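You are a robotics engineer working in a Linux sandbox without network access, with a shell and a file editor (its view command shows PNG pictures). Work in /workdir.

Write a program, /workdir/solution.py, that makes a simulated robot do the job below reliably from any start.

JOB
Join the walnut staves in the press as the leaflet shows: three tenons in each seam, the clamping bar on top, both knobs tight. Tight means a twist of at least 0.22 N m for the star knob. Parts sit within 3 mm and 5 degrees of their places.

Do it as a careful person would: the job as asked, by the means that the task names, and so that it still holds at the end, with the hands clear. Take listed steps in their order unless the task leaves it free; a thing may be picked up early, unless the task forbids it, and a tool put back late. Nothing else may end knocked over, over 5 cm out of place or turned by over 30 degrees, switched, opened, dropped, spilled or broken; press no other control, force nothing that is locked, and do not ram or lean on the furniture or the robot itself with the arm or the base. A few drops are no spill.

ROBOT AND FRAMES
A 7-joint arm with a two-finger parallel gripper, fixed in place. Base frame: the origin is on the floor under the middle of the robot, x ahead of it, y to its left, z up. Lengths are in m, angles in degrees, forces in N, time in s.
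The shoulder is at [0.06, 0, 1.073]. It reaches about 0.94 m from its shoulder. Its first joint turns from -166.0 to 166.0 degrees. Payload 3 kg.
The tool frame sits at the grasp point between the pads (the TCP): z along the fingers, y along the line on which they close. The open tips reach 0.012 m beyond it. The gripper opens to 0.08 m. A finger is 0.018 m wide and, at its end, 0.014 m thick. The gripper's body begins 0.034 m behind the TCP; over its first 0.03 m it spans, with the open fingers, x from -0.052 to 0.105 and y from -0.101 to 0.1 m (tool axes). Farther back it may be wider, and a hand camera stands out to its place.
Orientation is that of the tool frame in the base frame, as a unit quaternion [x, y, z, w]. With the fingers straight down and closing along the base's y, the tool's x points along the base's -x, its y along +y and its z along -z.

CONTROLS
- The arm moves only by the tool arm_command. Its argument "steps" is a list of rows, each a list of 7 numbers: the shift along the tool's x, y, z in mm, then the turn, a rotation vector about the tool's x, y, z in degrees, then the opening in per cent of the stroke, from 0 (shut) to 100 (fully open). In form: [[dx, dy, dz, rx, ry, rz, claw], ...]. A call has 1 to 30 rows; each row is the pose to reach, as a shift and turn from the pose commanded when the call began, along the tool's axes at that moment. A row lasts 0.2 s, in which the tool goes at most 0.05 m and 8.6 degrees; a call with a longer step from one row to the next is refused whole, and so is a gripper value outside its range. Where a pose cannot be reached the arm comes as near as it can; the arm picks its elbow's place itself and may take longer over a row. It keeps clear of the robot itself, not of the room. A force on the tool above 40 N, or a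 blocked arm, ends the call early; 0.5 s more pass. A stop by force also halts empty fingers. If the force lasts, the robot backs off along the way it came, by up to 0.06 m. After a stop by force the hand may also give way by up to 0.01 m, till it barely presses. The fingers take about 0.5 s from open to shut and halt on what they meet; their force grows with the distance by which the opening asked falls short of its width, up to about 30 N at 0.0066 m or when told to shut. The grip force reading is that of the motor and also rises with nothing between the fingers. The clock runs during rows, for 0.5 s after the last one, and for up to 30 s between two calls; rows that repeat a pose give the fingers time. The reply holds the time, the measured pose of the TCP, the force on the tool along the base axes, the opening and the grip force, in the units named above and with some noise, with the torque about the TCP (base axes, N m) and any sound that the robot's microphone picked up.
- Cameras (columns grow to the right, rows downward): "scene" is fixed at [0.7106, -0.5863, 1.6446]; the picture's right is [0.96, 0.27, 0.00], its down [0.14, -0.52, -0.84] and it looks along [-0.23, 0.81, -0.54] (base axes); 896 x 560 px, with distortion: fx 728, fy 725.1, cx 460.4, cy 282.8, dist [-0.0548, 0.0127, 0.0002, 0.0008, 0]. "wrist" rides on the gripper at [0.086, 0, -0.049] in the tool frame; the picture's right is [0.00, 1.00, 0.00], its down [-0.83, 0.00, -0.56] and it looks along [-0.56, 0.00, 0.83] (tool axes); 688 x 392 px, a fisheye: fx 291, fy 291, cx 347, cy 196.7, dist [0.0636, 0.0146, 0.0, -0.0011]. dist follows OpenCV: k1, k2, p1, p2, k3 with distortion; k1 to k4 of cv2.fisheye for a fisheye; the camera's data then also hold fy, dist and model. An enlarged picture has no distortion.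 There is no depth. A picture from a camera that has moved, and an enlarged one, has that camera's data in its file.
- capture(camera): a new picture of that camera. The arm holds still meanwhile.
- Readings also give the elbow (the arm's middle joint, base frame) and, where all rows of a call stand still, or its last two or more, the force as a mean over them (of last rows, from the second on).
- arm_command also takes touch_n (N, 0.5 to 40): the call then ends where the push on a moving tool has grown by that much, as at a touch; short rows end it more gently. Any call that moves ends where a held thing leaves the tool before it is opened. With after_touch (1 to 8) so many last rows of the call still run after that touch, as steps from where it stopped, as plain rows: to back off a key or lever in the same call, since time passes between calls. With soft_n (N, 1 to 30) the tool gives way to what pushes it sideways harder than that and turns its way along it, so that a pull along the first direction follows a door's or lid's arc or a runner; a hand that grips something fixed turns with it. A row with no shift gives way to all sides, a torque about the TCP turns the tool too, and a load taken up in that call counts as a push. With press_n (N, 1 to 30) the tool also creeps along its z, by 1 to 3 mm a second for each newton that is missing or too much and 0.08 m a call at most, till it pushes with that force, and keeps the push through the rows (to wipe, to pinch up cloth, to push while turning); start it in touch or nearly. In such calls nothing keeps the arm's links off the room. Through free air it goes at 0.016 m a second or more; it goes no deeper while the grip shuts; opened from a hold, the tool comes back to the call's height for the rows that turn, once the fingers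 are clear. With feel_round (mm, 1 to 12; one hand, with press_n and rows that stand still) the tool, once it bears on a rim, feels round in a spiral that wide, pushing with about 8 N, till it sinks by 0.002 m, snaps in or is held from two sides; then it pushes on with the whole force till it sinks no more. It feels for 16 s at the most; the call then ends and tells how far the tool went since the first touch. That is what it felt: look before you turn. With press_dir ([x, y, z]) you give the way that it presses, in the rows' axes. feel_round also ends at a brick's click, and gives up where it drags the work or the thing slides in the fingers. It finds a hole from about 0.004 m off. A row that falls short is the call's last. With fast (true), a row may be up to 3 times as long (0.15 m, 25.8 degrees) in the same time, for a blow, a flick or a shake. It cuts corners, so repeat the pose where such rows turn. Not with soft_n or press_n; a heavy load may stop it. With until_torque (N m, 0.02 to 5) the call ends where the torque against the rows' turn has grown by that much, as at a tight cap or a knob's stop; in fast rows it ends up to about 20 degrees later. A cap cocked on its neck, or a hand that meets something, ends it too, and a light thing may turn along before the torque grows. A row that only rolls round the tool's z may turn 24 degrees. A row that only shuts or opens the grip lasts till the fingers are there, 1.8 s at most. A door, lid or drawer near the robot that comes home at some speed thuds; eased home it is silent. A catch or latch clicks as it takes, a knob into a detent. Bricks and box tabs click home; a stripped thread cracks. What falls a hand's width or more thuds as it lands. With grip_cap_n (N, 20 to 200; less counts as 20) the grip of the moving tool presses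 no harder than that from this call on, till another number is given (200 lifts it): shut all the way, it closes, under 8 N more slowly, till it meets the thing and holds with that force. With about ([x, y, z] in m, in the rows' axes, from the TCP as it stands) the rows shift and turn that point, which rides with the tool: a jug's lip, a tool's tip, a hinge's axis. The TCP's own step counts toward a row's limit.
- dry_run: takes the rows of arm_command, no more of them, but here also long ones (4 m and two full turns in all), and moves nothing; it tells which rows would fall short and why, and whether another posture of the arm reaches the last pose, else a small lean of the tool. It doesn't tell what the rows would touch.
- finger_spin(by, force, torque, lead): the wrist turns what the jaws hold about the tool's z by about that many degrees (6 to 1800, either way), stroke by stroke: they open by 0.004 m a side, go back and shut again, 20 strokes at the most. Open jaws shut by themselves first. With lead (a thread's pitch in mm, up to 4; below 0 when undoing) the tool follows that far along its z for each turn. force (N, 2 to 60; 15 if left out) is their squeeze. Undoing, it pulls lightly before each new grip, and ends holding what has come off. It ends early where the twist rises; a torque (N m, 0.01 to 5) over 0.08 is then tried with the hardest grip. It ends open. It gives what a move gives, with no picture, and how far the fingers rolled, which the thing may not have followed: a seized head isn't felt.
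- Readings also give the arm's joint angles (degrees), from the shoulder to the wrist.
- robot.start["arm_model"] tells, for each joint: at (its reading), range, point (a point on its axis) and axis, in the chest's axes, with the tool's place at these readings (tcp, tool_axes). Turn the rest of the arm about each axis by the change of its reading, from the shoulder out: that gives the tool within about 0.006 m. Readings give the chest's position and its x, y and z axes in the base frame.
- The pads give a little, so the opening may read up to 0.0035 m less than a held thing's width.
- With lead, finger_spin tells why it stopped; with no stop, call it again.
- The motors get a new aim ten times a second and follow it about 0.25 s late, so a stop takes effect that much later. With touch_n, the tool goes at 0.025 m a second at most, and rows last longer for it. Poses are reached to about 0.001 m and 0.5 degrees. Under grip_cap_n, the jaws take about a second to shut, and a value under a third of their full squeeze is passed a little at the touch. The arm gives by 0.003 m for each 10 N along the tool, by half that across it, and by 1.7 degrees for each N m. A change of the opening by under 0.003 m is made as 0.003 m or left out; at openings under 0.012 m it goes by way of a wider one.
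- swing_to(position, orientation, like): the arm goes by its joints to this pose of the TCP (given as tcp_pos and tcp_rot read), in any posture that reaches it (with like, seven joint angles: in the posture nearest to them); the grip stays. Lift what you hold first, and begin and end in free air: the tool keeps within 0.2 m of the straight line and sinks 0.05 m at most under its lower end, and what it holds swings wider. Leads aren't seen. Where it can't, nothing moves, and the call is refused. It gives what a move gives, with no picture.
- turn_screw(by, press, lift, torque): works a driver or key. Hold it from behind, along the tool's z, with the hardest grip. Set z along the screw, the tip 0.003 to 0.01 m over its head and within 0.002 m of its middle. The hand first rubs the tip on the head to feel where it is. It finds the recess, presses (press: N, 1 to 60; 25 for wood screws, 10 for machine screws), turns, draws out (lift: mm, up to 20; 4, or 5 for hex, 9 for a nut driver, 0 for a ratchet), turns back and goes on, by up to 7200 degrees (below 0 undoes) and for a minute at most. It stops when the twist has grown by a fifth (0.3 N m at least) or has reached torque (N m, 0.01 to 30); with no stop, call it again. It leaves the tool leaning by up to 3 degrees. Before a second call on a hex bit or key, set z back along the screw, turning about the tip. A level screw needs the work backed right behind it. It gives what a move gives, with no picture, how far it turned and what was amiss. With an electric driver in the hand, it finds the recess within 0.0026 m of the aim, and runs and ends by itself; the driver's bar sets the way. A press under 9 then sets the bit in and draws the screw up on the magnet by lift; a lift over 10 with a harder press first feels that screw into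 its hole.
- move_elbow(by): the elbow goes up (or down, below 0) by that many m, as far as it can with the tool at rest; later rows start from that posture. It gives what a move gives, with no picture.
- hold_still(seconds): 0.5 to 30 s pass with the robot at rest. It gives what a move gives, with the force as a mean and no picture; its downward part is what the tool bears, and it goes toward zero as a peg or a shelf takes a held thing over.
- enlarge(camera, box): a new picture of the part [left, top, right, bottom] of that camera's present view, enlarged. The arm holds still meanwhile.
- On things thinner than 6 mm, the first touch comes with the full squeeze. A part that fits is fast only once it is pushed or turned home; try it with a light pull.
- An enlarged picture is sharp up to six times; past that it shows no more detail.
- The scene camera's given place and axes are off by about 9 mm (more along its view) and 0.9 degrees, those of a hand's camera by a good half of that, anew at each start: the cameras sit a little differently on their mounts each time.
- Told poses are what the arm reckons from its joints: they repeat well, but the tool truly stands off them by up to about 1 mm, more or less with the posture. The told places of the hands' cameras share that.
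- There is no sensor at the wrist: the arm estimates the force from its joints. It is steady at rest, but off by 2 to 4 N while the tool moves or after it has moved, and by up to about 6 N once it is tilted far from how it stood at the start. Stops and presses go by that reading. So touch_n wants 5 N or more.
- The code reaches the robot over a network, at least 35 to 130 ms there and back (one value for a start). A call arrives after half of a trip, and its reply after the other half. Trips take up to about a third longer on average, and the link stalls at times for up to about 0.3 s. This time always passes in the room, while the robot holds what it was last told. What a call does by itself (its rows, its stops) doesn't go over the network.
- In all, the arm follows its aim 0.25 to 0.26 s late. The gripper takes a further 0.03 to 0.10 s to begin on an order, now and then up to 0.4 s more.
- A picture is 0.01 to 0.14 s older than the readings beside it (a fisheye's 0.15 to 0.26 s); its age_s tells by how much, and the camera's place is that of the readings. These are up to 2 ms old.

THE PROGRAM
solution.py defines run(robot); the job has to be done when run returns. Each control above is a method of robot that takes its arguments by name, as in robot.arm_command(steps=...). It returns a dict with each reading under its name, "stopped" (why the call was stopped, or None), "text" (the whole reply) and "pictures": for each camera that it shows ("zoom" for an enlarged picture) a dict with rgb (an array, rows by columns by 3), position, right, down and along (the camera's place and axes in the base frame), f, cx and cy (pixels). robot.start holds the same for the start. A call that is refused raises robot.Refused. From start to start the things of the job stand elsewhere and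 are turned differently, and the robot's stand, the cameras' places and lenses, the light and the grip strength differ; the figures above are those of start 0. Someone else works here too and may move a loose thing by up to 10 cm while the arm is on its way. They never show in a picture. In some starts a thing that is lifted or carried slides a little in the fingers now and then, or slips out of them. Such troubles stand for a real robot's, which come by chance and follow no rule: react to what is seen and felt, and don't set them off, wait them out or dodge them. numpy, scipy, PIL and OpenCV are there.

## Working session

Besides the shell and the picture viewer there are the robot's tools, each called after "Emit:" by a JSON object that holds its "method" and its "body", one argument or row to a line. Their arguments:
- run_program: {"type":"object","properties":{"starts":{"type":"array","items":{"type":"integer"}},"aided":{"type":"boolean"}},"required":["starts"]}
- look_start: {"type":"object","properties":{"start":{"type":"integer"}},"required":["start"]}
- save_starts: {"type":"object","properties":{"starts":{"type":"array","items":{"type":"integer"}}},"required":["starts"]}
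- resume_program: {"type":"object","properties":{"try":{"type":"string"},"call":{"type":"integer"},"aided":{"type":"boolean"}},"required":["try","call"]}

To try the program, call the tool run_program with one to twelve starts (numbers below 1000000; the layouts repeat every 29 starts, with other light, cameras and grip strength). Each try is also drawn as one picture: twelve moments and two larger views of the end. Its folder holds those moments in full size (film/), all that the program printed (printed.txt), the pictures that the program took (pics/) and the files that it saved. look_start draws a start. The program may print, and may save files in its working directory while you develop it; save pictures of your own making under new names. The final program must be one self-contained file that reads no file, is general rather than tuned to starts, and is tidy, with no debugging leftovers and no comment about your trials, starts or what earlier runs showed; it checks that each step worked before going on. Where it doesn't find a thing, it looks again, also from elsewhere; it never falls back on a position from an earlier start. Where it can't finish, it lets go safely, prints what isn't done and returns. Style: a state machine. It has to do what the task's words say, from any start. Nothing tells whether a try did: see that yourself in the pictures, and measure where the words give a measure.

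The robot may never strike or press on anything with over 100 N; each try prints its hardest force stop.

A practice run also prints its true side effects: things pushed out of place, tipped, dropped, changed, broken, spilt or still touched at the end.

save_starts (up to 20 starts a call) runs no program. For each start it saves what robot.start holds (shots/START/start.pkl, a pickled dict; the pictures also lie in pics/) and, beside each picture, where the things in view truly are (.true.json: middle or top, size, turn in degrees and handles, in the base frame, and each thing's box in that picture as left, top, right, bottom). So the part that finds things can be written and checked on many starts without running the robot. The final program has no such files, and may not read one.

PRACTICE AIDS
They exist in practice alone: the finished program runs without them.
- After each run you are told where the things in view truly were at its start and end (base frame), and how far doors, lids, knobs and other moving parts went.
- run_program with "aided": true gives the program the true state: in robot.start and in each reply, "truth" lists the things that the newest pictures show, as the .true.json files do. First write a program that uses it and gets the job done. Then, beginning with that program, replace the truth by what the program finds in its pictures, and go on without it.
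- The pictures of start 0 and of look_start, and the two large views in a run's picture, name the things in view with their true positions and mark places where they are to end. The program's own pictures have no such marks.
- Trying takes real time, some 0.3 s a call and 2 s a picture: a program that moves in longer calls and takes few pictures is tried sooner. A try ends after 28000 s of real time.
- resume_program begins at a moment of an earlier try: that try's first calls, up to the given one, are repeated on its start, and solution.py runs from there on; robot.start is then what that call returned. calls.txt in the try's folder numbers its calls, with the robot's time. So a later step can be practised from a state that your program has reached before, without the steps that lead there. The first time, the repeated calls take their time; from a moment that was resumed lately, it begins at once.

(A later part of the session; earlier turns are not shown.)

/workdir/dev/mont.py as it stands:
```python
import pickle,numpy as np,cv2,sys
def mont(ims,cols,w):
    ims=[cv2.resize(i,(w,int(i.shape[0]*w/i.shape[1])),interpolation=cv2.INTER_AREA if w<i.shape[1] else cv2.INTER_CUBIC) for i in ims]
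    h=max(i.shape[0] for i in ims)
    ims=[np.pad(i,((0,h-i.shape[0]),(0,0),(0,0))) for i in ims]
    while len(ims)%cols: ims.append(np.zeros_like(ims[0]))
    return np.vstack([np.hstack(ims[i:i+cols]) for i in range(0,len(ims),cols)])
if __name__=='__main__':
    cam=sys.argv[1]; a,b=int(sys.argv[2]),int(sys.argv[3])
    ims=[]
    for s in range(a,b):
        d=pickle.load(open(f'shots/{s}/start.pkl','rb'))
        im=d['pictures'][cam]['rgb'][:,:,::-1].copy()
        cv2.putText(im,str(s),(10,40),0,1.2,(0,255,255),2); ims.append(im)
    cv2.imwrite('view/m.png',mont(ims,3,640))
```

View /workdir/view/m.png

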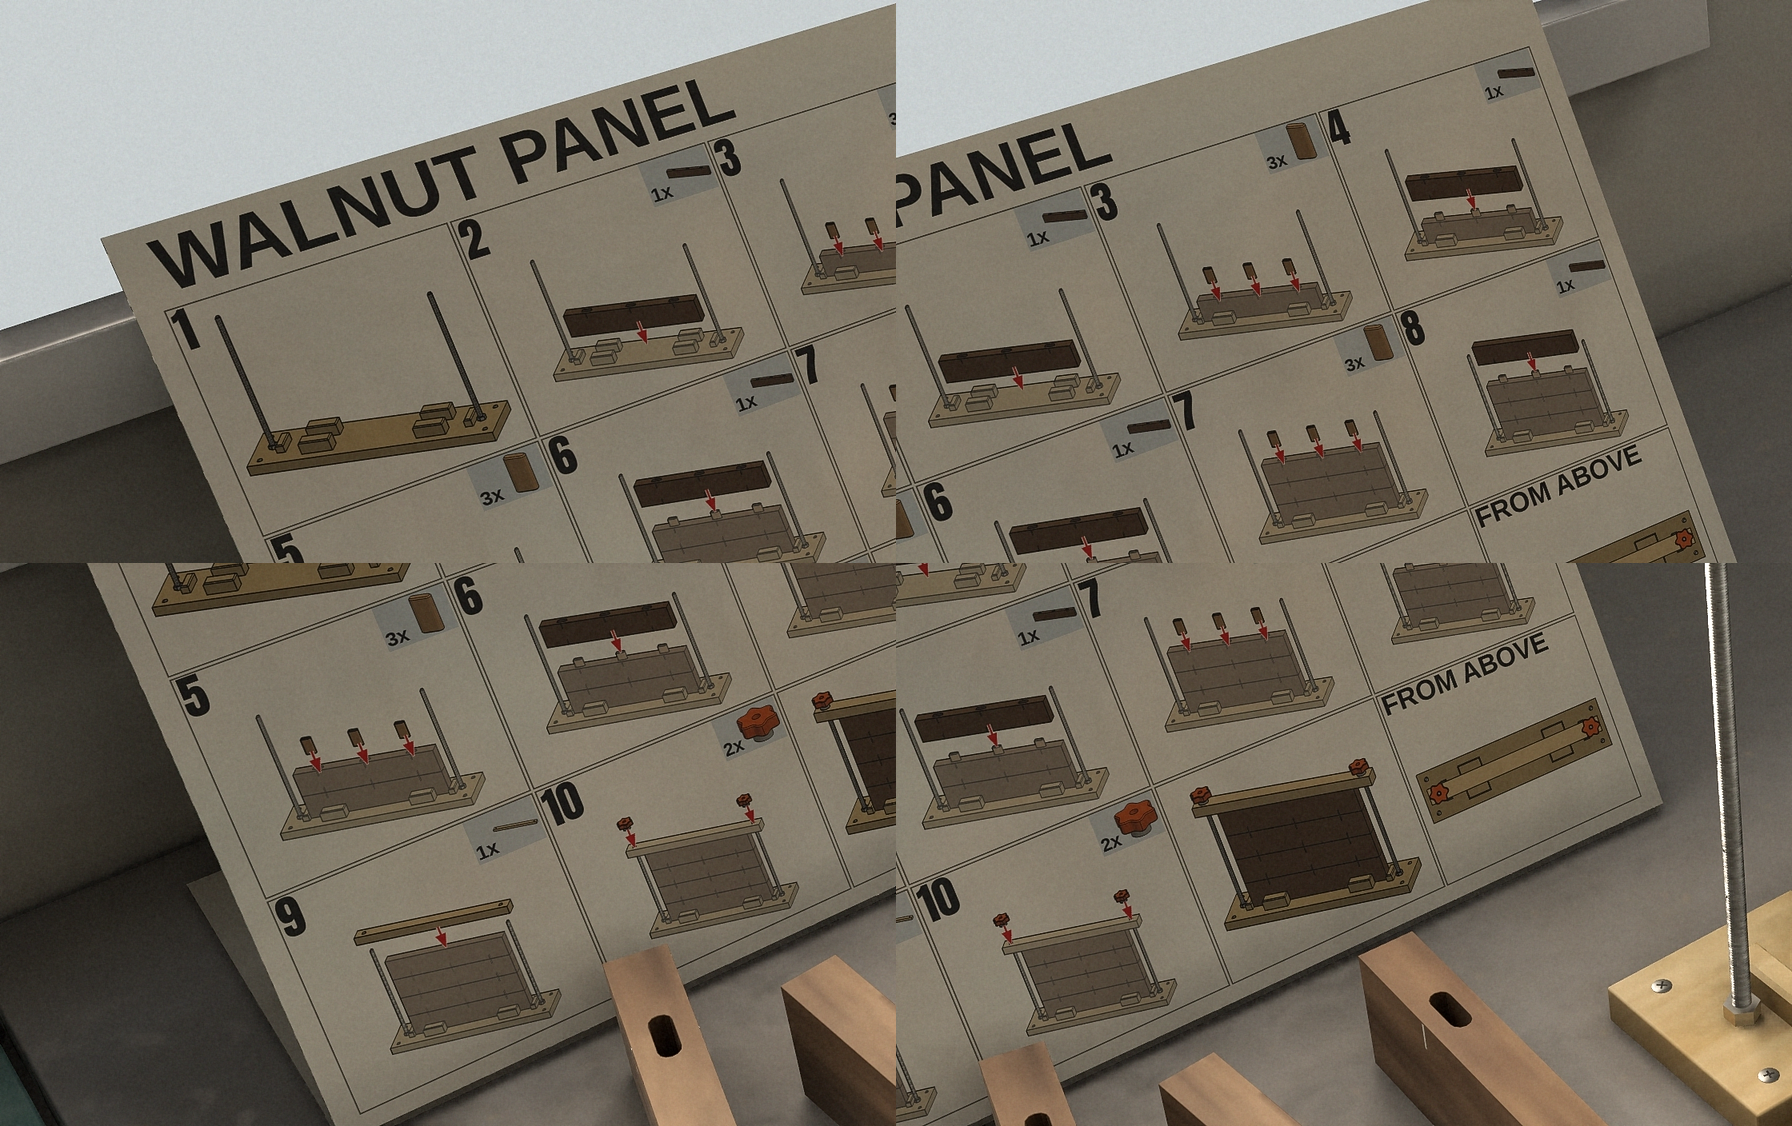

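View /workdir/view/m2.png

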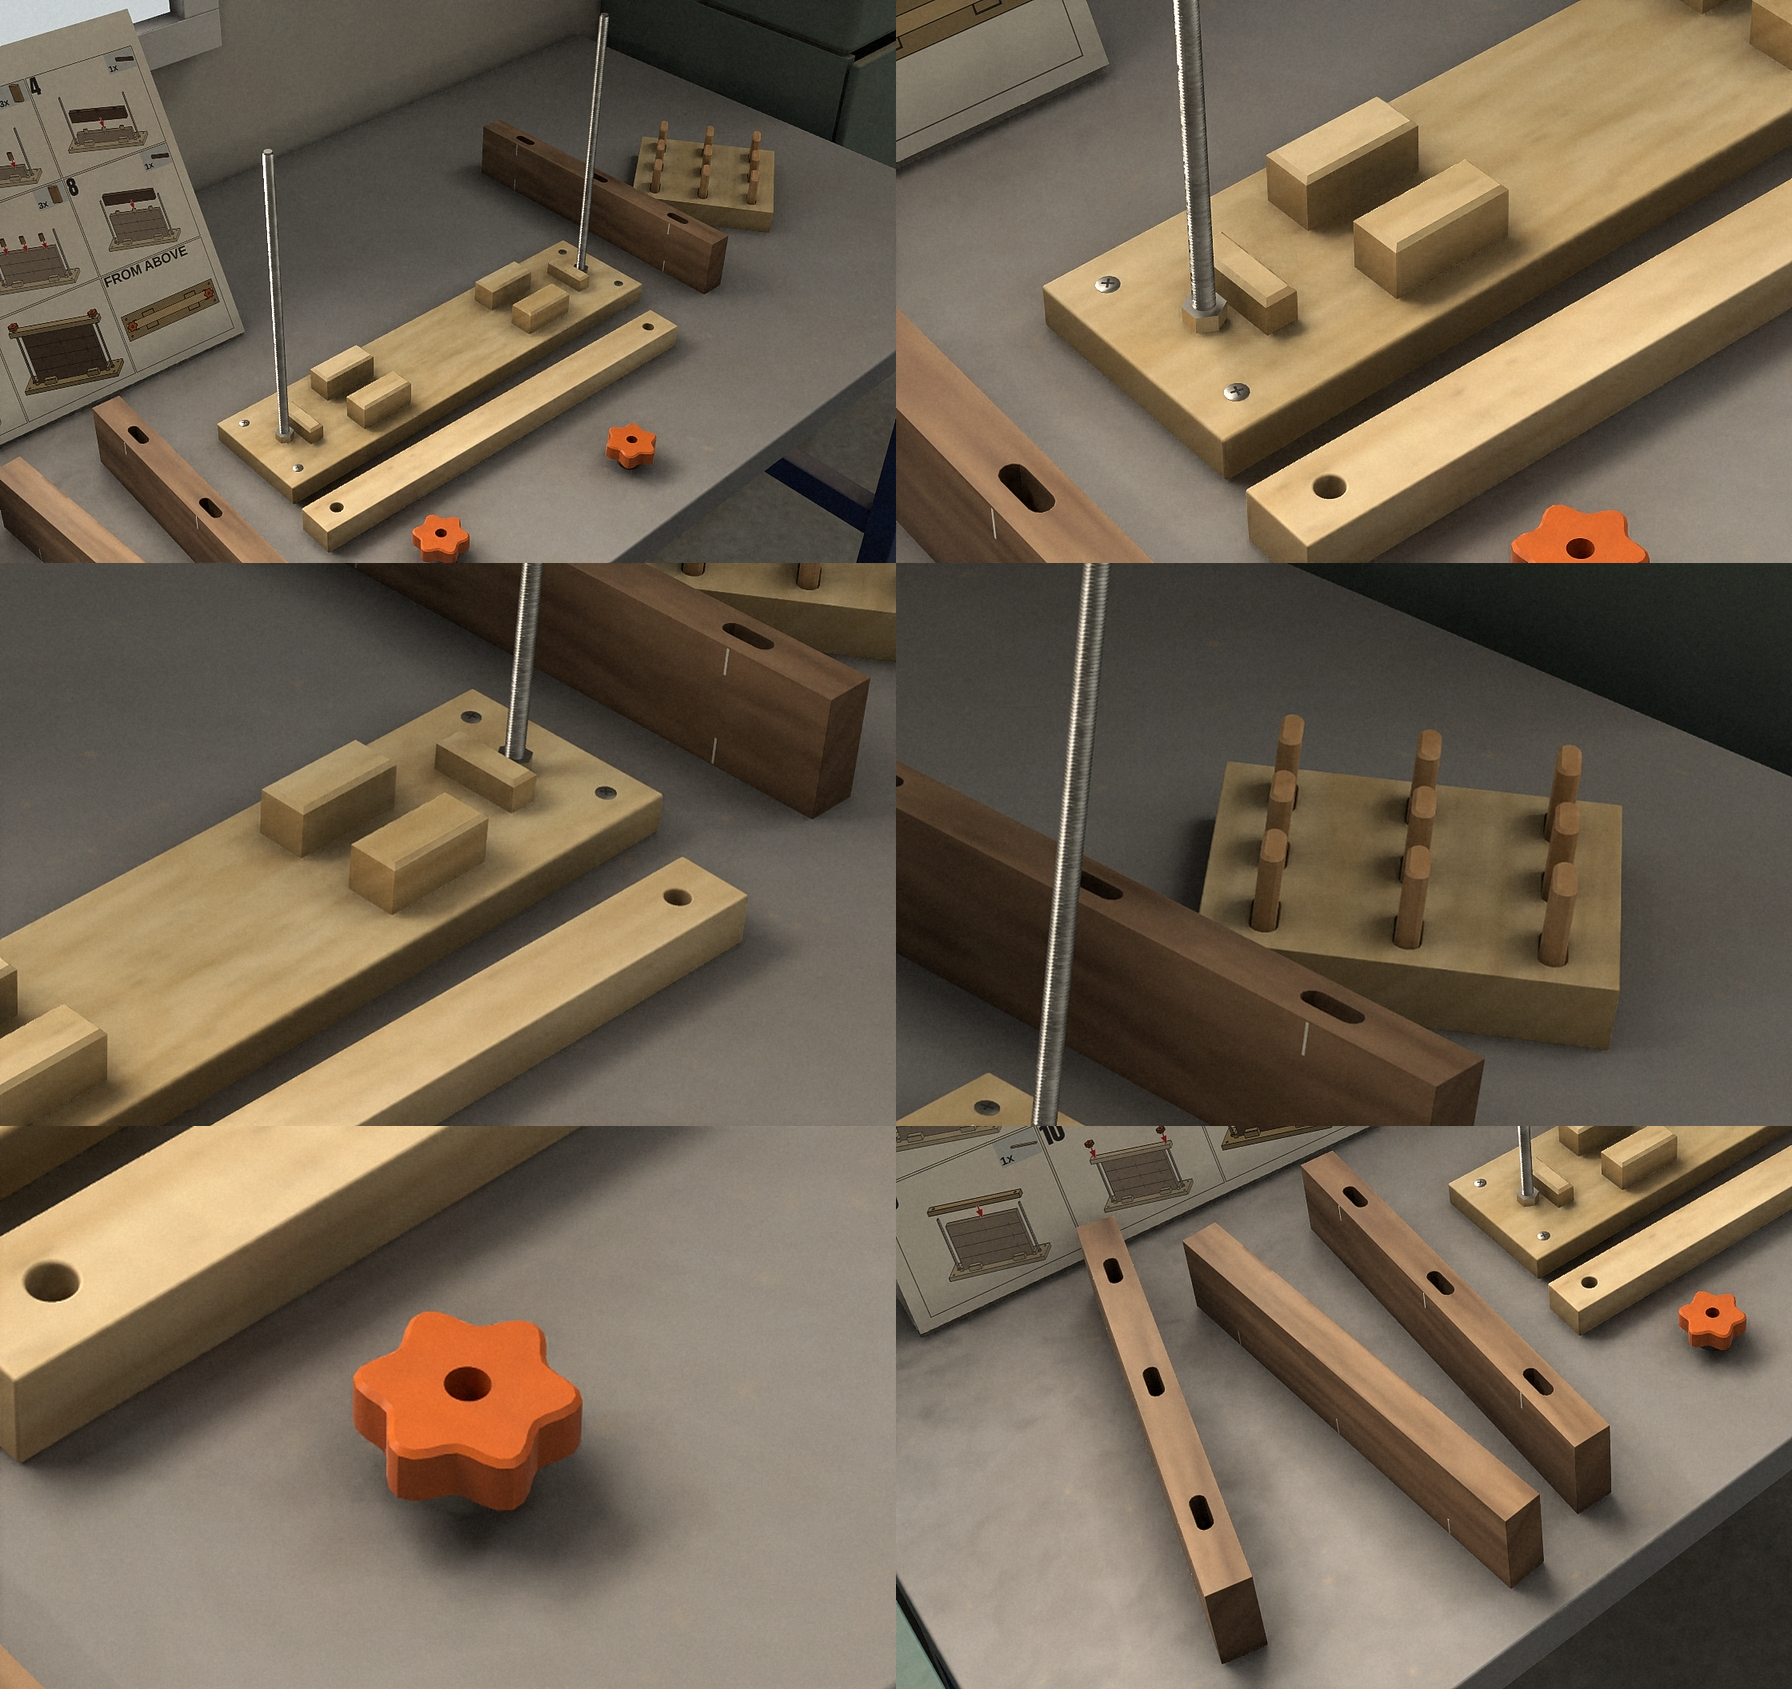

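```bash
cd /workdir && cat > dev/stats.py <<'E'
import pickle,json,numpy as np
for s in range(0,32):
    d=pickle.load(open(f'shots/{s}/start.pkl','rb'))
    T=json.load(open(f'shots/{s}/pics/000_scene.true.json'))['things']
    W=json.load(open(f'shots/{s}/pics/000_wrist.true.json'))['things']
    seen={tuple(t['centre']):t for t in T+W}
    T=list(seen.values())
    ten=np.array([t['centre'] for t in T if 'tenon' in t['name']])
    o=f"{s:2d} tcp {np.round(d['tcp_pos'],2)} ch {d['chest position'][2]:.3f} z0 {min(t['foot_top_z'][0] for t in T)} n{len(T)} "
    for t in T:
        if 'tenon' in t['name']: continue
        o+=f"|{t['name'][0]}{'*' if t['tilt'] else ''} {t['centre'][0]:.2f},{t['centre'][1]:.2f},{t['yaw']:.0f}"
    if len(ten): o+=f"|T {np.round(ten.mean(0)[:2],2)}"
    rs=[np.hypot(t['centre'][0]-.06,t['centre'][1]) for t in T]
    print(o, f'r {min(rs):.2f}-{max(rs):.2f}')
    sz={(t['name'],tuple(t['size'])) for t in T}
    if s==0: S=sz
    elif sz-S: print(sz-S)
E
python3 dev/stats.py
```

```text
 0 tcp [0.08 0.41 1.16] ch 1.073 z0 0.74 n16 |o 0.23,0.73,49|i 0.08,0.83,35|i 0.56,0.36,41|o* 0.19,0.80,49|m 0.37,0.49,-48|s 0.20,0.53,-28|s 0.39,0.36,141|T [0.73 0.36] r 0.49-0.83
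 1 tcp [ 0.41 -0.09  1.12] ch 1.073 z0 0.74 n16 |o 0.50,0.34,-2|i 0.55,0.51,-13|i 0.63,-0.21,0|o* 0.49,0.42,5|m 0.47,0.08,-91|s 0.40,0.22,-140|s 0.38,0.03,-55|T [ 0.59 -0.34] r 0.32-0.70
 2 tcp [ 0.38 -0.01  1.22] ch 1.073 z0 0.74 n16 |o 0.15,0.58,-130|i 0.03,0.67,51|i 0.56,0.25,43|o* 0.10,0.63,46|m 0.29,0.35,-48|s 0.17,0.35,113|s 0.49,0.08,-58|T [0.66 0.18] r 0.37-0.69
 3 tcp [0.52 0.03 1.12] ch 1.073 z0 0.74 n16 |o 0.16,0.67,44|i 0.03,0.82,46|i 0.60,0.35,53|o* 0.09,0.74,43|m 0.29,0.47,-44|s 0.33,0.74,84|s 0.27,0.40,20|T [0.66 0.23] r 0.45-0.82
 4 tcp [0.42 0.16 1.16] ch 1.073 z0 0.74 n16 |o 0.12,0.71,38|i -0.02,0.80,38|i 0.51,0.37,57|o* 0.07,0.75,41|m 0.24,0.48,-45|s 0.28,0.33,-60|s 0.18,0.45,-9|T [0.58 0.23] r 0.39-0.80
 5 tcp [ 0.45 -0.27  1.16] ch 1.073 z0 0.74 n16 |o 0.48,0.26,-2|i 0.54,0.48,-21|i 0.47,-0.21,-2|o* 0.53,0.34,6|m 0.47,0.03,-88|s 0.37,0.06,-173|s 0.40,-0.14,24|T [ 0.57 -0.33] r 0.32-0.68
 6 tcp [-0.01  0.41  1.19] ch 1.073 z0 0.74 n16 |o 0.06,0.65,49|i -0.07,0.82,-117|i 0.68,0.19,-140|o* 0.01,0.72,46|m 0.20,0.46,-45|s 0.22,0.35,-57|s 0.14,0.40,-124|T [0.44 0.2 ] r 0.37-0.83
 7 tcp [0.43 0.05 1.21] ch 1.073 z0 0.74 n16 |o 0.18,0.58,40|i 0.07,0.75,76|i 0.55,0.21,36|o* 0.13,0.62,47|m 0.31,0.35,-48|s 0.39,0.60,-10|s 0.52,0.50,-104|T [0.65 0.12] r 0.42-0.75
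 8 tcp [0.52 0.05 1.13] ch 1.073 z0 0.74 n16 |o 0.24,0.63,44|i 0.05,0.79,-153|i 0.58,0.25,39|o* 0.20,0.71,59|m 0.36,0.41,-44|s 0.34,0.31,-163|s 0.61,0.60,105|T [0.68 0.17] r 0.42-0.81
 9 tcp [ 0.36 -0.22  1.19] ch 1.073 z0 0.74 n16 |o 0.77,-0.41,-136|i 0.95,-0.02,156|i 0.41,-0.55,-30|o* 0.81,-0.12,-52|m 0.56,-0.29,-133|s 0.65,-0.08,90|s 0.52,-0.24,52|T [ 0.25 -0.58] r 0.51-0.89
10 tcp [0.31 0.23 1.15] ch 1.073 z0 0.74 n16 |o 0.64,0.33,-1|i 0.64,0.53,-160|i 0.64,-0.21,-2|o* 0.62,0.42,5|m 0.56,0.08,-92|s 0.47,0.16,-40|s 0.54,-0.35,-142|T [ 0.71 -0.34] r 0.44-0.79
11 tcp [0.33 0.31 1.19] ch 1.073 z0 0.74 n16 |o 0.20,0.71,49|i 0.07,0.84,24|i 0.58,0.40,48|o* 0.14,0.76,42|m 0.35,0.51,-44|s 0.46,0.73,-178|s 0.36,0.37,-36|T [0.7  0.35] r 0.47-0.84
12 tcp [0.32 0.35 1.19] ch 1.073 z0 0.74 n16 |o 0.54,0.49,1|i 0.54,0.63,1|i 0.44,0.03,-93|o* 0.54,0.57,-5|m 0.51,0.18,90|s 0.70,0.38,-152|s 0.43,0.24,-50|T [ 0.56 -0.15] r 0.38-0.79
13 tcp [0.32 0.27 1.17] ch 1.073 z0 0.74 n16 |o 0.50,0.46,-1|i 0.51,0.68,13|i 0.51,-0.04,3|o* 0.51,0.57,-1|m 0.44,0.20,-94|s 0.36,0.17,-156|s 0.37,0.36,-16|T [ 0.44 -0.15] r 0.34-0.82
14 tcp [0.21 0.52 1.21] ch 1.073 z0 0.74 n16 |o 0.15,0.60,-147|i -0.00,0.79,-157|i 0.50,0.22,47|o* 0.08,0.63,46|m 0.30,0.36,-48|s -0.03,0.60,-152|s 0.48,0.53,-139|T [0.59 0.13] r 0.43-0.79
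15 tcp [0.15 0.47 1.14] ch 1.073 z0 0.74 n16 |o 0.08,0.60,58|i -0.04,0.77,7|i 0.40,0.10,-51|o* 0.06,0.68,46|m 0.25,0.37,131|s 0.41,0.62,-125|s 0.48,0.48,120|T [0.52 0.19] r 0.36-0.78
16 tcp [0.07 0.44 1.18] ch 1.073 z0 0.74 n16 |o 0.11,0.65,50|i 0.01,0.80,24|i 0.54,0.10,152|o* 0.08,0.70,46|m 0.27,0.45,-45|s 0.21,0.38,20|s 0.42,0.26,90|T [0.65 0.3 ] r 0.41-0.80
17 tcp [0.52 0.18 1.19] ch 1.073 z0 0.74 n16 |o 0.24,0.62,45|i 0.09,0.75,28|i 0.62,0.27,48|o* 0.21,0.69,44|m 0.35,0.41,-46|s 0.24,0.41,110|s 0.52,0.10,55|T [0.67 0.14] r 0.45-0.75
18 tcp [ 0.46 -0.17  1.13] ch 1.073 z0 0.74 n16 |o 0.47,0.32,-174|i 0.50,0.49,156|i 0.54,-0.19,-6|o* 0.51,0.39,0|m 0.46,0.07,-88|s 0.40,0.25,-51|s 0.37,0.10,-113|T [ 0.49 -0.35] r 0.33-0.66
19 tcp [0.35 0.18 1.21] ch 1.073 z0 0.74 n16 |o 0.59,0.30,-8|i 0.58,0.55,-14|i 0.57,-0.18,-4|o* 0.57,0.41,3|m 0.68,0.06,-91|s 0.51,-0.03,127|s 0.49,0.05,80|T [ 0.62 -0.32] r 0.44-0.76
20 tcp [0.42 0.17 1.14] ch 1.073 z0 0.74 n16 |o 0.16,0.68,50|i 0.01,0.80,40|i 0.50,0.27,-138|o* 0.06,0.70,51|m 0.29,0.45,-48|s 0.12,0.43,161|s 0.25,0.33,104|T [0.67 0.25] r 0.38-0.80
21 tcp [0.39 0.13 1.13] ch 1.073 z0 0.74 n16 |o 0.56,0.27,170|i 0.59,0.51,-164|i 0.58,-0.23,-1|o* 0.55,0.37,-3|m 0.51,-0.00,-86|s 0.43,0.05,138|s 0.44,-0.14,73|T [ 0.65 -0.35] r 0.38-0.74
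22 tcp [ 0.44 -0.2   1.13] ch 1.073 z0 0.74 n16 |o 0.72,-0.12,-42|i 0.87,0.03,132|i 0.60,-0.48,47|o* 0.81,-0.07,-64|m 0.52,-0.27,-137|s 0.36,-0.33,20|s 0.29,-0.40,164|T [ 0.35 -0.68] r 0.45-0.81
23 tcp [0.43 0.23 1.2 ] ch 1.073 z0 0.74 n16 |o 0.23,0.72,44|i 0.09,0.83,-172|i 0.68,0.37,-131|o* 0.19,0.74,45|m 0.39,0.46,137|s 0.49,0.69,64|s 0.55,0.20,75|T [0.76 0.26] r 0.53-0.83
24 tcp [0.25 0.5  1.18] ch 1.073 z0 0.74 n16 |o 0.39,0.60,-36|i -0.01,0.81,-145|i 0.56,0.38,47|o* 0.11,0.76,54|m 0.28,0.42,-43|s 0.07,0.55,-179|s 0.70,0.38,125|T [0.55 0.22] r 0.47-0.81
25 tcp [0.26 0.34 1.21] ch 1.073 z0 0.74 n16 |o 0.16,0.60,44|i 0.03,0.81,-164|i 0.59,0.44,102|o* 0.12,0.66,36|m 0.33,0.39,-45|s 0.20,0.42,-10|s 0.34,0.26,92|T [0.59 0.14] r 0.38-0.81
26 tcp [0.4  0.09 1.18] ch 1.073 z0 0.74 n16 |o 0.17,0.63,52|i 0.01,0.75,17|i 0.59,0.41,-46|o* 0.12,0.67,46|m 0.35,0.35,-42|s 0.17,0.41,43|s 0.45,0.12,-96|T [0.63 0.14] r 0.41-0.75
27 tcp [0.13 0.38 1.21] ch 1.073 z0 0.74 n16 |o 0.23,0.65,50|i 0.04,0.85,20|i 0.46,0.61,144|o* 0.15,0.68,40|m 0.40,0.41,-46|s 0.35,0.35,-124|s 0.26,0.40,131|T [0.6  0.14] r 0.45-0.85
28 tcp [0.07 0.55 1.19] ch 1.073 z0 0.74 n16 |o 0.24,0.68,41|i 0.07,0.80,-168|i 0.85,0.42,-29|o* 0.20,0.74,49|m 0.41,0.45,-42|s 0.53,0.68,169|s 0.34,0.38,27|T [0.62 0.21] r 0.47-0.89
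29 tcp [0.38 0.27 1.16] ch 1.073 z0 0.74 n16 |o 0.23,0.73,49|i 0.08,0.83,35|i 0.56,0.36,41|o* 0.19,0.80,49|m 0.37,0.49,-48|s 0.20,0.53,-28|s 0.39,0.36,141|T [0.73 0.36] r 0.49-0.83
30 tcp [0.44 0.23 1.13] ch 1.073 z0 0.74 n16 |o 0.50,0.34,-2|i 0.55,0.51,-13|i 0.63,-0.21,0|o* 0.49,0.42,5|m 0.47,0.08,-91|s 0.40,0.22,-140|s 0.38,0.03,-55|T [ 0.59 -0.34] r 0.32-0.70
31 tcp [0.14 0.37 1.12] ch 1.073 z0 0.74 n16 |o 0.15,0.58,-130|i 0.03,0.67,51|i 0.56,0.25,43|o* 0.10,0.63,46|m 0.29,0.35,-48|s 0.17,0.35,113|s 0.49,0.08,-58|T [0.66 0.17] r 0.37-0.69
```

View /workdir/runs/003_start1/film.png

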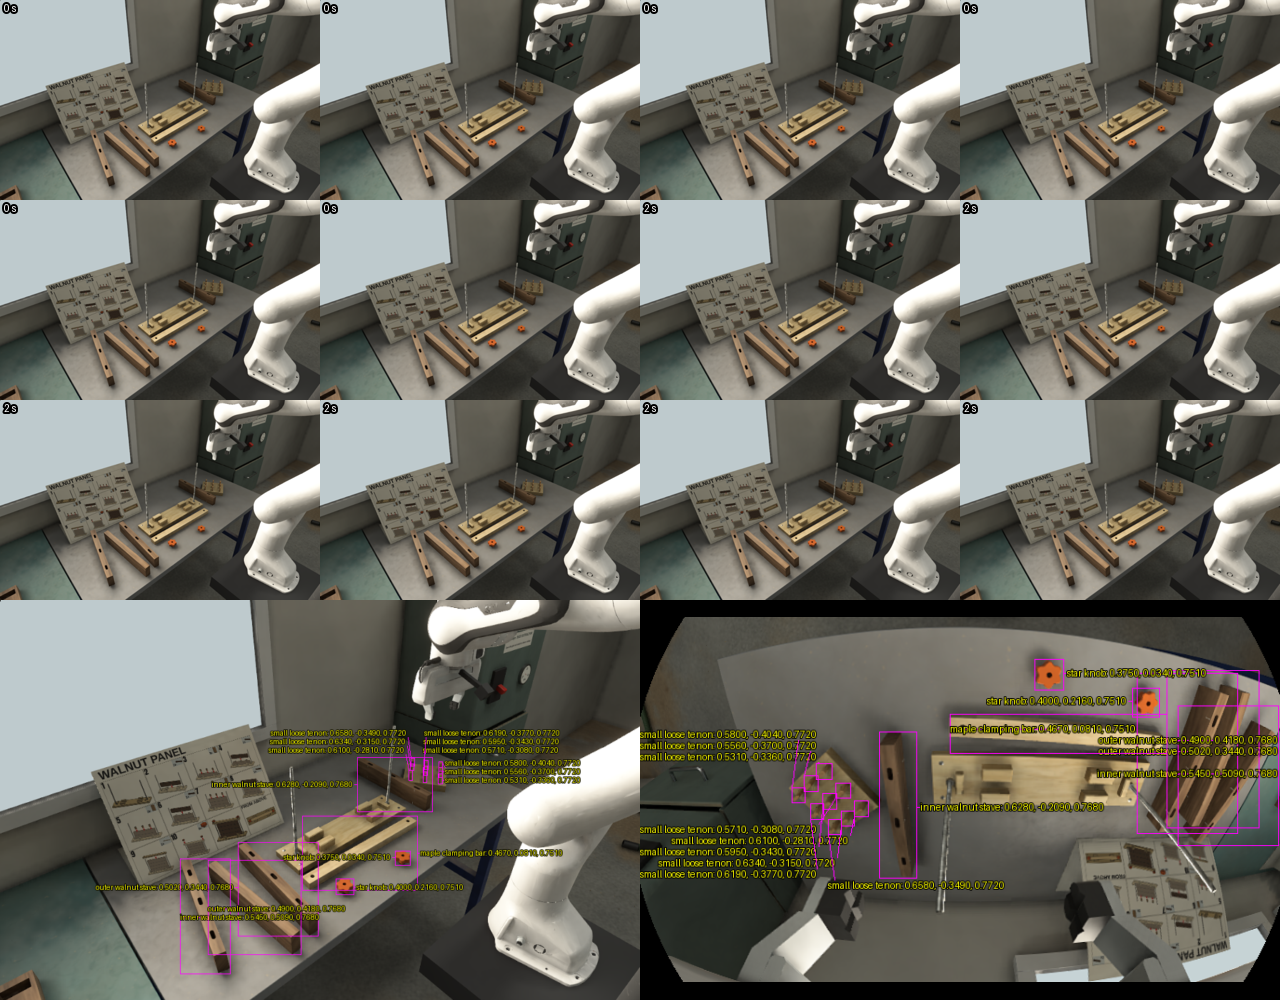

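```bash
cd /workdir && cat > dev/stats2.py <<'E'
import pickle,json,numpy as np
from scipy.spatial.transform import Rotation as Ro
np.set_printoptions(precision=4,suppress=True,linewidth=200)
for s in range(0,14):
    d=pickle.load(open(f'shots/{s}/start.pkl','rb'))
    R=np.array(d['arm_model']['tool_axes']).T
    R2=Ro.from_quat(d['tcp_rot']).as_matrix()
    w=d['pictures']['wrist']
    print(s,R.T@(w['position']-d['tcp_pos']),R.T@w['right'],R.T@w['along'],w['f'],w['fy'],w['cx'],w['cy'],w['dist'],w['rgb'].shape, d['joint angles'], np.degrees(Ro.from_matrix(R.T@R2).magnitude()).round(2), d['pictures']['scene']['rgb'].shape)
E
python3 dev/stats2.py
cat > solution.py <<'E'
import os,time,sys
import numpy as np
def run(robot):
    print(os.getcwd(), os.listdir('.'), os.path.exists('/workdir/dev/mont.py'), os.cpu_count(), sys.version)
    print([a for a in dir(robot) if not a.startswith('_')])
    print(robot.start.get('truth'))
    def show(r,t):
        print(round(time.time()-t,2),{k:v for k,v in r.items() if k not in('pictures','text','truth')}); print(r['text'])
        for c,p in r['pictures'].items(): print(c,{k:(v if k!='rgb' else v.shape) for k,v in p.items()})
        print('---')
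    t=time.time(); show(robot.arm_command(steps=[[-20,0,0,0,0,0,100],[-40,20,0,0,0,0,100]]),t)
    t=time.time(); show(robot.capture(camera='wrist'),t)
    for box in ([0,0,688,392],[200,100,500,300],[500,50,680,200],[290,290,400,392],[150,270,550,392]):
        t=time.time(); show(robot.enlarge(camera='wrist',box=box),t)
    t=time.time(); show(robot.dry_run(steps=[[-800,0,0,0,0,0,100]]),t)
    t=time.time(); show(robot.dry_run(steps=[[-100,0,0,0,0,90,100]]),t)
    t=time.time(); show(robot.hold_still(seconds=0.5),t)
E
```

```text
0 [ 0.0867  0.0011 -0.0492] [0.0009 1.     0.0027] [-0.5615 -0.0017  0.8274] 291.0 291.0 347.0 196.7 [ 0.0636  0.0146  0.     -0.0011] (392, 688, 3) [70.7, -27.6, 13.8, 132.3, 6.5, 74.8, 81.2] 0.06 (560, 896, 3)
1 [ 0.087   0.     -0.0493] [-0.0026  1.      0.0002] [-0.5621 -0.0016  0.8271] 291.0 291.0 347.0 196.7 [ 0.0636  0.0146  0.     -0.0011] (392, 688, 3) [-12.7, -36.1, -1.8, 145.6, -1.1, 70.5, -13.8] 0.03 (560, 896, 3)
2 [ 0.0874 -0.     -0.0494] [ 0.0005  1.     -0.0016] [-0.5628  0.0016  0.8266] 291.0 291.0 347.0 196.7 [ 0.0636  0.0146  0.     -0.0011] (392, 688, 3) [-0.8, -42.8, -1.0, 135.4, -0.7, 87.4, -1.6] 0.03 (560, 896, 3)
3 [ 0.0872 -0.0005 -0.0492] [0.0014 1.     0.0009] [-0.5621  0.0001  0.8272] 291.0 291.0 347.0 196.7 [ 0.0636  0.0146  0.     -0.0011] (392, 688, 3) [3.4, -16.5, 0.0, 129.4, 0.0, 67.1, 3.4] 0.01 (560, 896, 3)
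4 [ 0.0864 -0.0009 -0.0494] [0.001  1.     0.0002] [-0.5617  0.0003  0.8273] 291.0 291.0 347.0 196.7 [ 0.0636  0.0146  0.     -0.0011] (392, 688, 3) [20.0, -30.5, 2.8, 135.7, 1.5, 74.8, 22.0] 0.02 (560, 896, 3)
5 [ 0.0871  0.0005 -0.0494] [-0.0006  1.     -0.0016] [-0.5632  0.0009  0.8263] 291.0 291.0 347.0 196.7 [ 0.0636  0.0146  0.     -0.0011] (392, 688, 3) [11.0, -20.3, -39.9, 121.8, -13.3, 74.5, -23.5] 0.05 (560, 896, 3)
6 [ 0.0871 -0.0004 -0.0488] [-0.0008  1.      0.0016] [-0.5625 -0.0018  0.8268] 291.0 291.0 347.0 196.7 [ 0.0636  0.0146  0.     -0.0011] (392, 688, 3) [56.6, -32.3, 34.0, 126.6, 17.6, 81.6, 83.7] 0.06 (560, 896, 3)
7 [ 0.0864 -0.0012 -0.0495] [-0.0005  1.     -0.0002] [-0.562  -0.0001  0.8271] 291.0 291.0 347.0 196.7 [ 0.0636  0.0146  0.     -0.0011] (392, 688, 3) [1.0, -33.8, 4.7, 130.3, 2.6, 83.5, 4.6] 0.0 (560, 896, 3)
8 [ 0.087  -0.001  -0.0493] [-0.0011  1.     -0.0015] [-0.5629  0.0006  0.8265] 291.0 291.0 347.0 196.7 [ 0.0636  0.0146  0.     -0.0011] (392, 688, 3) [5.3, -17.2, 0.3, 128.2, 0.1, 68.9, 5.6] 0.01 (560, 896, 3)
9 [ 0.0872  0.0002 -0.049 ] [0.0003 1.     0.0008] [-0.5626 -0.0005  0.8268] 291.0 291.0 347.0 196.7 [ 0.0636  0.0146  0.     -0.0011] (392, 688, 3) [-29.4, -34.9, -5.5, 134.2, -3.2, 80.5, -33.4] 0.02 (560, 896, 3)
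10 [ 0.0846  0.0008 -0.0493] [-0.0018  1.      0.0013] [-0.5616 -0.0021  0.8274] 291.0 291.0 347.0 196.7 [ 0.0636  0.0146  0.     -0.0011] (392, 688, 3) [60.0, -41.6, -13.6, 144.1, -9.3, 76.9, 51.8] 0.03 (560, 896, 3)
11 [ 0.0867 -0.0006 -0.0489] [-0.0013  1.      0.0018] [-0.5633 -0.0023  0.8264] 291.0 291.0 347.0 196.7 [ 0.0636  0.0146  0.     -0.0011] (392, 688, 3) [45.3, -26.7, 2.4, 127.8, 1.1, 79.0, 47.3] 0.08 (560, 896, 3)
12 [ 0.0854 -0.001  -0.0495] [-0.0002  1.     -0.0007] [-0.5626  0.0005  0.8267] 291.0 291.0 347.0 196.7 [ 0.0636  0.0146  0.     -0.0011] (392, 688, 3) [52.0, -22.2, 1.7, 124.7, 0.6, 77.4, 53.4] 0.04 (560, 896, 3)
13 [ 0.0864 -0.0012 -0.0493] [-0.0006  1.      0.0007] [-0.5612 -0.0009  0.8277] 291.0 291.0 347.0 196.7 [ 0.0636  0.0146  0.     -0.0011] (392, 688, 3) [42.7, -32.9, 2.6, 136.4, 1.4, 76.5, 44.7] 0.05 (560, 896, 3)
```

Emit:
{"method": "run_program", "body": {
  "starts": [1],
  "aided": true
}}

```text
start 1: the program ran to its end; ended at 3 s after 10 calls; force stops 0; side effects: none; picture: runs/004_start1/film.png
truly, at the start (base frame, m): outer walnut stave middle [0.502, 0.344, 0.768], turned -2.0 degrees; small loose tenon middle [0.531, -0.336, 0.772], turned -55.0 degrees; small loose tenon middle [0.571, -0.308, 0.772], turned -55.0 degrees; small loose tenon middle [0.61, -0.281, 0.772], turned -55.0 degrees; inner walnut stave middle [0.545, 0.509, 0.768], turned -13.0 degrees; small loose tenon middle [0.556, -0.37, 0.772], turned -55.0 degrees; small loose tenon middle [0.595, -0.343, 0.772], turned -55.0 degrees; small loose tenon middle [0.634, -0.315, 0.772], turned -55.0 degrees; inner walnut stave middle [0.628, -0.209, 0.768], turned 0.0 degrees; small loose tenon middle [0.58, -0.404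, 0.772], turned -55.0 degrees; small loose tenon middle [0.619, -0.377, 0.772], turned -55.0 degrees; small loose tenon middle [0.658, -0.349, 0.772], turned -55.0 degrees; outer walnut stave middle [0.49, 0.418, 0.768], turned 5.0 degrees; maple clamping bar middle [0.467, 0.081, 0.751], turned -91.0 degrees; star knob middle [0.4, 0.216, 0.751], turned -140.0 degrees; star knob middle [0.375, 0.034, 0.751], turned -55.0 degrees
truly, at the end (base frame, m): outer walnut stave middle [0.502, 0.344, 0.768], turned -2.0 degrees; small loose tenon middle [0.531, -0.336, 0.772], turned -55.0 degrees; small loose tenon middle [0.571, -0.308, 0.772], turned -55.0 degrees; small loose tenon middle [0.61, -0.281, 0.772], turned -55.0 degrees; inner walnut stave middle [0.545, 0.509, 0.768], turned -13.0 degrees; small loose tenon middle [0.556, -0.37, 0.772], turned -55.0 degrees; small loose tenon middle [0.595, -0.343, 0.772], turned -55.0 degrees; small loose tenon middle [0.634, -0.315, 0.772], turned -55.0 degrees; inner walnut stave middle [0.628, -0.209, 0.768], turned 0.0 degrees; small loose tenon middle [0.58, -0.404, 0.772], turned -55.0 degrees; small loose tenon middle [0.619, -0.377, 0.772], turned -55.0 degrees; small loose tenon middle [0.658, -0.349, 0.772], turned -55.0 degrees; outer walnut stave middle [0.49, 0.418, 0.768], turned 5.0 degrees; maple clamping bar middle [0.467, 0.081, 0.751], turned -91.0 degrees; star knob middle [0.4, 0.216, 0.751], turned -140.0 degrees; star knob middle [0.375, 0.034, 0.751], turned -55.0 degrees
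 -0.0018, -0.8273]), 'f': 597.3, 'cx': 335.8, 'cy': 335.8, 'age_s': 0.179, 'rgb': (688, 688, 3)}
---
1.27 {'stopped': None, '1.09 times; it has an f, cx and cy of its own': ''}
1.09 times; it has an f, cx and cy of its own
zoom {'position': array([ 0.3594, -0.071 ,  1.1681]), 'right': array([ 2.4e-03,  1.0e+00, -4.0e-04]), 'down': array([ 0.8272, -0.0018,  0.5618]), 'along': array([ 0.5618, -0.0018, -0.8272]), 'f': 318.2, 'cx': 5.4, 'cy': 682.3, 'age_s': 0.162, 'rgb': (688, 688, 3)}
---
1.06 {'stopped': None, '5.35 times; it has an f, cx and cy of its own': ''}
5.35 times; it has an f, cx and cy of its own
zoom {'position': array([ 0.3594, -0.071 ,  1.1681]), 'right': array([ 2.4e-03,  1.0e+00, -4.0e-04]), 'down': array([ 0.8272, -0.0018,  0.5618]), 'along': array([ 0.5618, -0.0018, -0.8272]), 'f': 1555.5, 'cx': 356.4, 'cy': -513.0, 'age_s': 0.155, 'rgb': (688, 688, 3)}
---
1.25 {'stopped': None, '1.30 times; it has an f, cx and cy of its own': ''}
1.30 times; it has an f, cx and cy of its own
zoom {'position': array([ 0.3594, -0.071 ,  1.1681]), 'right': array([ 2.5e-03,  1.0e+00, -5.0e-04]), 'down': array([ 0.8272, -0.0018,  0.5618]), 'along': array([ 0.5618, -0.0018, -0.8272]), 'f': 377.6, 'cx': 336.9, 'cy': 126.6, 'age_s': 0.171, 'rgb': (688, 688, 3)}
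---
0.43 {'stopped': None, 'would fall short': 'row 1 (row 1: the arm is stretched; short by 0.428 m and 0.0 degrees; no clear posture reaches the last pose from here)'}
would fall short: row 1 (row 1: the arm is stretched; short by 0.428 m and 0.0 degrees; no clear posture reaches the last pose from here)
---
0.13 {'stopped': None, 'every row is in reach': ''}
every row is in reach
---
0.5 {'stopped': None, 'time_s': 3.3, 'tcp_pos': [0.4461, -0.0709, 1.119], 'tcp_rot': [0.0, 1.0, 0.0, 0.0], 'force': [1.0, -1.0, -1.2], 'mean force': [0.97, -1.01, -1.17], 'moment': [0.16, 0.19, -0.11], 'width': 0.0799, 'grasp_force': 0.1, 'joint angles': [-11.1, -29.4, 0.6, 140.7, 0.3, 68.7, -10.7], 'elbow': [-0.021, 0.017, 1.389], 'chest position': [0.0001, 0.0001, 1.073], 'chest axes': [[1.0, 0.0, 0.0], [0.0, 1.0, 0.0], [0.0, 0.0, 1.0]]}
time_s: 3.3
tcp_pos: [0.4461, -0.0709, 1.119]
tcp_rot: [0.0, 1.0, 0.0, 0.0]
force: [1.0, -1.0, -1.2]
mean force: [0.97, -1.01, -1.17]
moment: [0.16, 0.19, -0.11]
width: 0.0799
grasp_force: 0.1
joint angles: [-11.1, -29.4, 0.6, 140.7, 0.3, 68.7, -10.7]
elbow: [-0.021, 0.017, 1.389]
chest position: [0.0001, 0.0001, 1.073]
chest axes: [[1.0, 0.0, 0.0], [0.0, 1.0, 0.0], [0.0, 0.0, 1.0]]
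---
```

```bash
cd /workdir && cut -c1-700 runs/004_start1/printed.txt | grep -v '^\(time_s\|tcp_\|force\|moment\|width\|grasp\|joint\|elbow\|chest\)' | head -30; ls runs/004_start1/pics; python3 - <<'E'
import cv2,glob,sys
sys.path.insert(0,'dev')
from mont import mont
f=sorted(glob.glob('runs/004_start1/pics/*.png'))[2:];print(f)
cv2.imwrite('view/m.png',mont([cv2.imread(x) for x in f[-6:]],3,600))
E
```

```text
/workdir/runs/004_start1 ['.link', 'solution.py', 'printed.txt', 'pics'] True 2 3.13.15 (main, Aug  5 2026, 12:25:43) [GCC 15.3.0]
['Refused', 'start']
[{'name': 'outer walnut stave', 'centre': [0.502, 0.344, 0.768], 'size': [0.3, 0.024, 0.056], 'yaw': -2.0, 'tilt': 0, 'foot_top_z': [0.74, 0.796]}, {'name': 'small loose tenon', 'centre': [0.531, -0.336, 0.772], 'size': [0.022, 0.008, 0.04], 'yaw': -55.0, 'tilt': 0, 'foot_top_z': [0.752, 0.792]}, {'name': 'small loose tenon', 'centre': [0.571, -0.308, 0.772], 'size': [0.022, 0.008, 0.04], 'yaw': -55.0, 'tilt': 0, 'foot_top_z': [0.752, 0.792]}, {'name': 'small loose tenon', 'centre': [0.61, -0.281, 0.772], 'size': [0.022, 0.008, 0.04], 'yaw': -55.0, 'tilt': 0, 'foot_top_z': [0.752, 0.792]}, {'name': 'inner walnut stave', 'centre': [0.545, 0.509, 0.768], 'size': [0.3, 0.024, 0.056], 'yaw': -13
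0.35 {'stopped': None, 'time_s': 1.0, 'tcp_pos': [0.4466, -0.0708, 1.1191], 'tcp_rot': [0.001, 1.0, -0.001, -0.001], 'force': [1.0, -0.5, -0.7], 'moment': [0.12, 0.16, -0.08], 'width': 0.0799, 'grasp_force': 0.0, 'joint angles': [-11.1, -29.2, 0.7, 140.6, 0.2, 68.8, -10.5], 'elbow': [-0.021, 0.017, 1.389], "joints allow a turn about the tool's z of": [190.0, -250.0], 'chest position': [0.0002, 0.0001, 1.073], 'chest axes': [[1.0, 0.0, -0.0001], [0.0, 1.0, 0.0], [0.0001, 0.0, 1.0]]}
---
1.22 {'stopped': None, 'taken': ''}
taken
wrist {'position': array([ 0.3597, -0.0708,  1.1681]), 'right': array([ 0.0027,  1.    , -0.0012]), 'down': array([ 0.8278, -0.0016,  0.561 ]), 'along': array([ 0.561 , -0.0026, -0.8278]), 'f': 291.0, 'cx': 347.0, 'cy': 196.7, 'fy': 291.0, 'dist': array([ 0.0636,  0.0146,  0.    , -0.0011]), 'model': 'fisheye', 'age_s': 0.156, 'rgb': (392, 688, 3)}
---
1.24 {'stopped': None, '0.55 times; it has an f, cx and cy of its own': ''}
0.55 times; it has an f, cx and cy of its own
zoom {'position': array([ 0.3596, -0.0709,  1.1681]), 'right': array([ 2.5e-03,  1.0e+00, -8.0e-04]), 'down': array([ 0.8275, -0.0016,  0.5614]), 'along': array([ 0.5615, -0.0021, -0.8275]), 'f': 160.4, 'cx': 343.9, 'cy': 343.9, 'age_s': 0.162, 'rgb': (688, 688, 3)}
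---
1.11 {'stopped': None, '2.05 times; it has an f, cx and cy of its own': ''}
2.05 times; it has an f, cx and cy of its own
zoom {'position': array([ 0.3595, -0.0709,  1.1681]), 'right': array([ 2.4e-03,  1.0e+00, -5.0e-04]), 'down': array([ 0.8273, -0.0017,  0.5617]), 'along': array([ 0.5617, -0.0018, -0.8273]), 'f': 597.3, 'cx': 335.8, 'cy': 335.8, 'age_s': 0.179, 'rgb': (688, 688, 3)}
---
1.27 {'stopped': None, '1.09 times; it has an f, cx and cy of its own': ''}
1.09 times; it has an f, cx and cy of its own
zoom {'position': array([ 0.3594, -0.071 ,  1.1681]), 'right': array([ 2.4e-03,  1.0e+00, -4.0e-04]), 'down': array([ 0.8272, -0.0018,  0.5618]), 'along': array([ 0.5618, -0.0018, -0.8272]), 'f': 318.2, 'cx': 5.4, 'cy': 682.3, 'age_s': 0.162, 'rgb': (688, 688, 3)}
---
1.06 {'stopped': None, '5.35 times; it has an f, cx and cy of its own': ''}
5.35 times; it has an f, cx and cy of its own
zoom {'position': array([ 0.3594, -0.071 ,  1.1681]), 'right': array([ 2.4e-03,  1.0e+00, -4.0e-04]), 'down': array([ 0.8272, -0.0018,  0.5618]), 'along': array([ 0.5618, -0.0018, -0.8272]), 'f': 1555.5, 'cx': 356.4, 'cy': -513.0, 'age_s': 0.155, 'rgb': (688, 688, 3)}
---
1.25 {'stopped': None, '1.30 times; it has an f, cx and cy of its own': ''}
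1.30 times; it has an f, cx and cy of its own
zoom {'position': array([ 0.3594, -0.071 ,  1.1681]), 'right': array([ 2.5e-03,  1.0e+00, -5.0e-04]), 'down': array([ 0.8272, -0.0018,  0.5618]), 'along': array([ 0.5618, -0.0018, -0.8272]), 'f': 377.6, 'cx': 336.9, 'cy': 126.6, 'age_s': 0.171, 'rgb': (688, 688, 3)}
---
0.43 {'stopped': None, 'would fall short': 'row 1 (row 1: the arm is stretched; short by 0.428 m and 0.0 degrees; no clear posture reaches the last pose from here)'}
000_scene.json
000_scene.png
000_wrist.json
000_wrist.png
002_wrist.json
002_wrist.png
003_zoom.json
003_zoom.png
004_zoom.json
004_zoom.png
005_zoom.json
005_zoom.png
006_zoom.json
006_zoom.png
007_zoom.json
007_zoom.png
['runs/004_start1/pics/002_wrist.png', 'runs/004_start1/pics/003_zoom.png', 'runs/004_start1/pics/004_zoom.png', 'runs/004_start1/pics/005_zoom.png', 'runs/004_start1/pics/006_zoom.png', 'runs/004_start1/pics/007_zoom.png']
```

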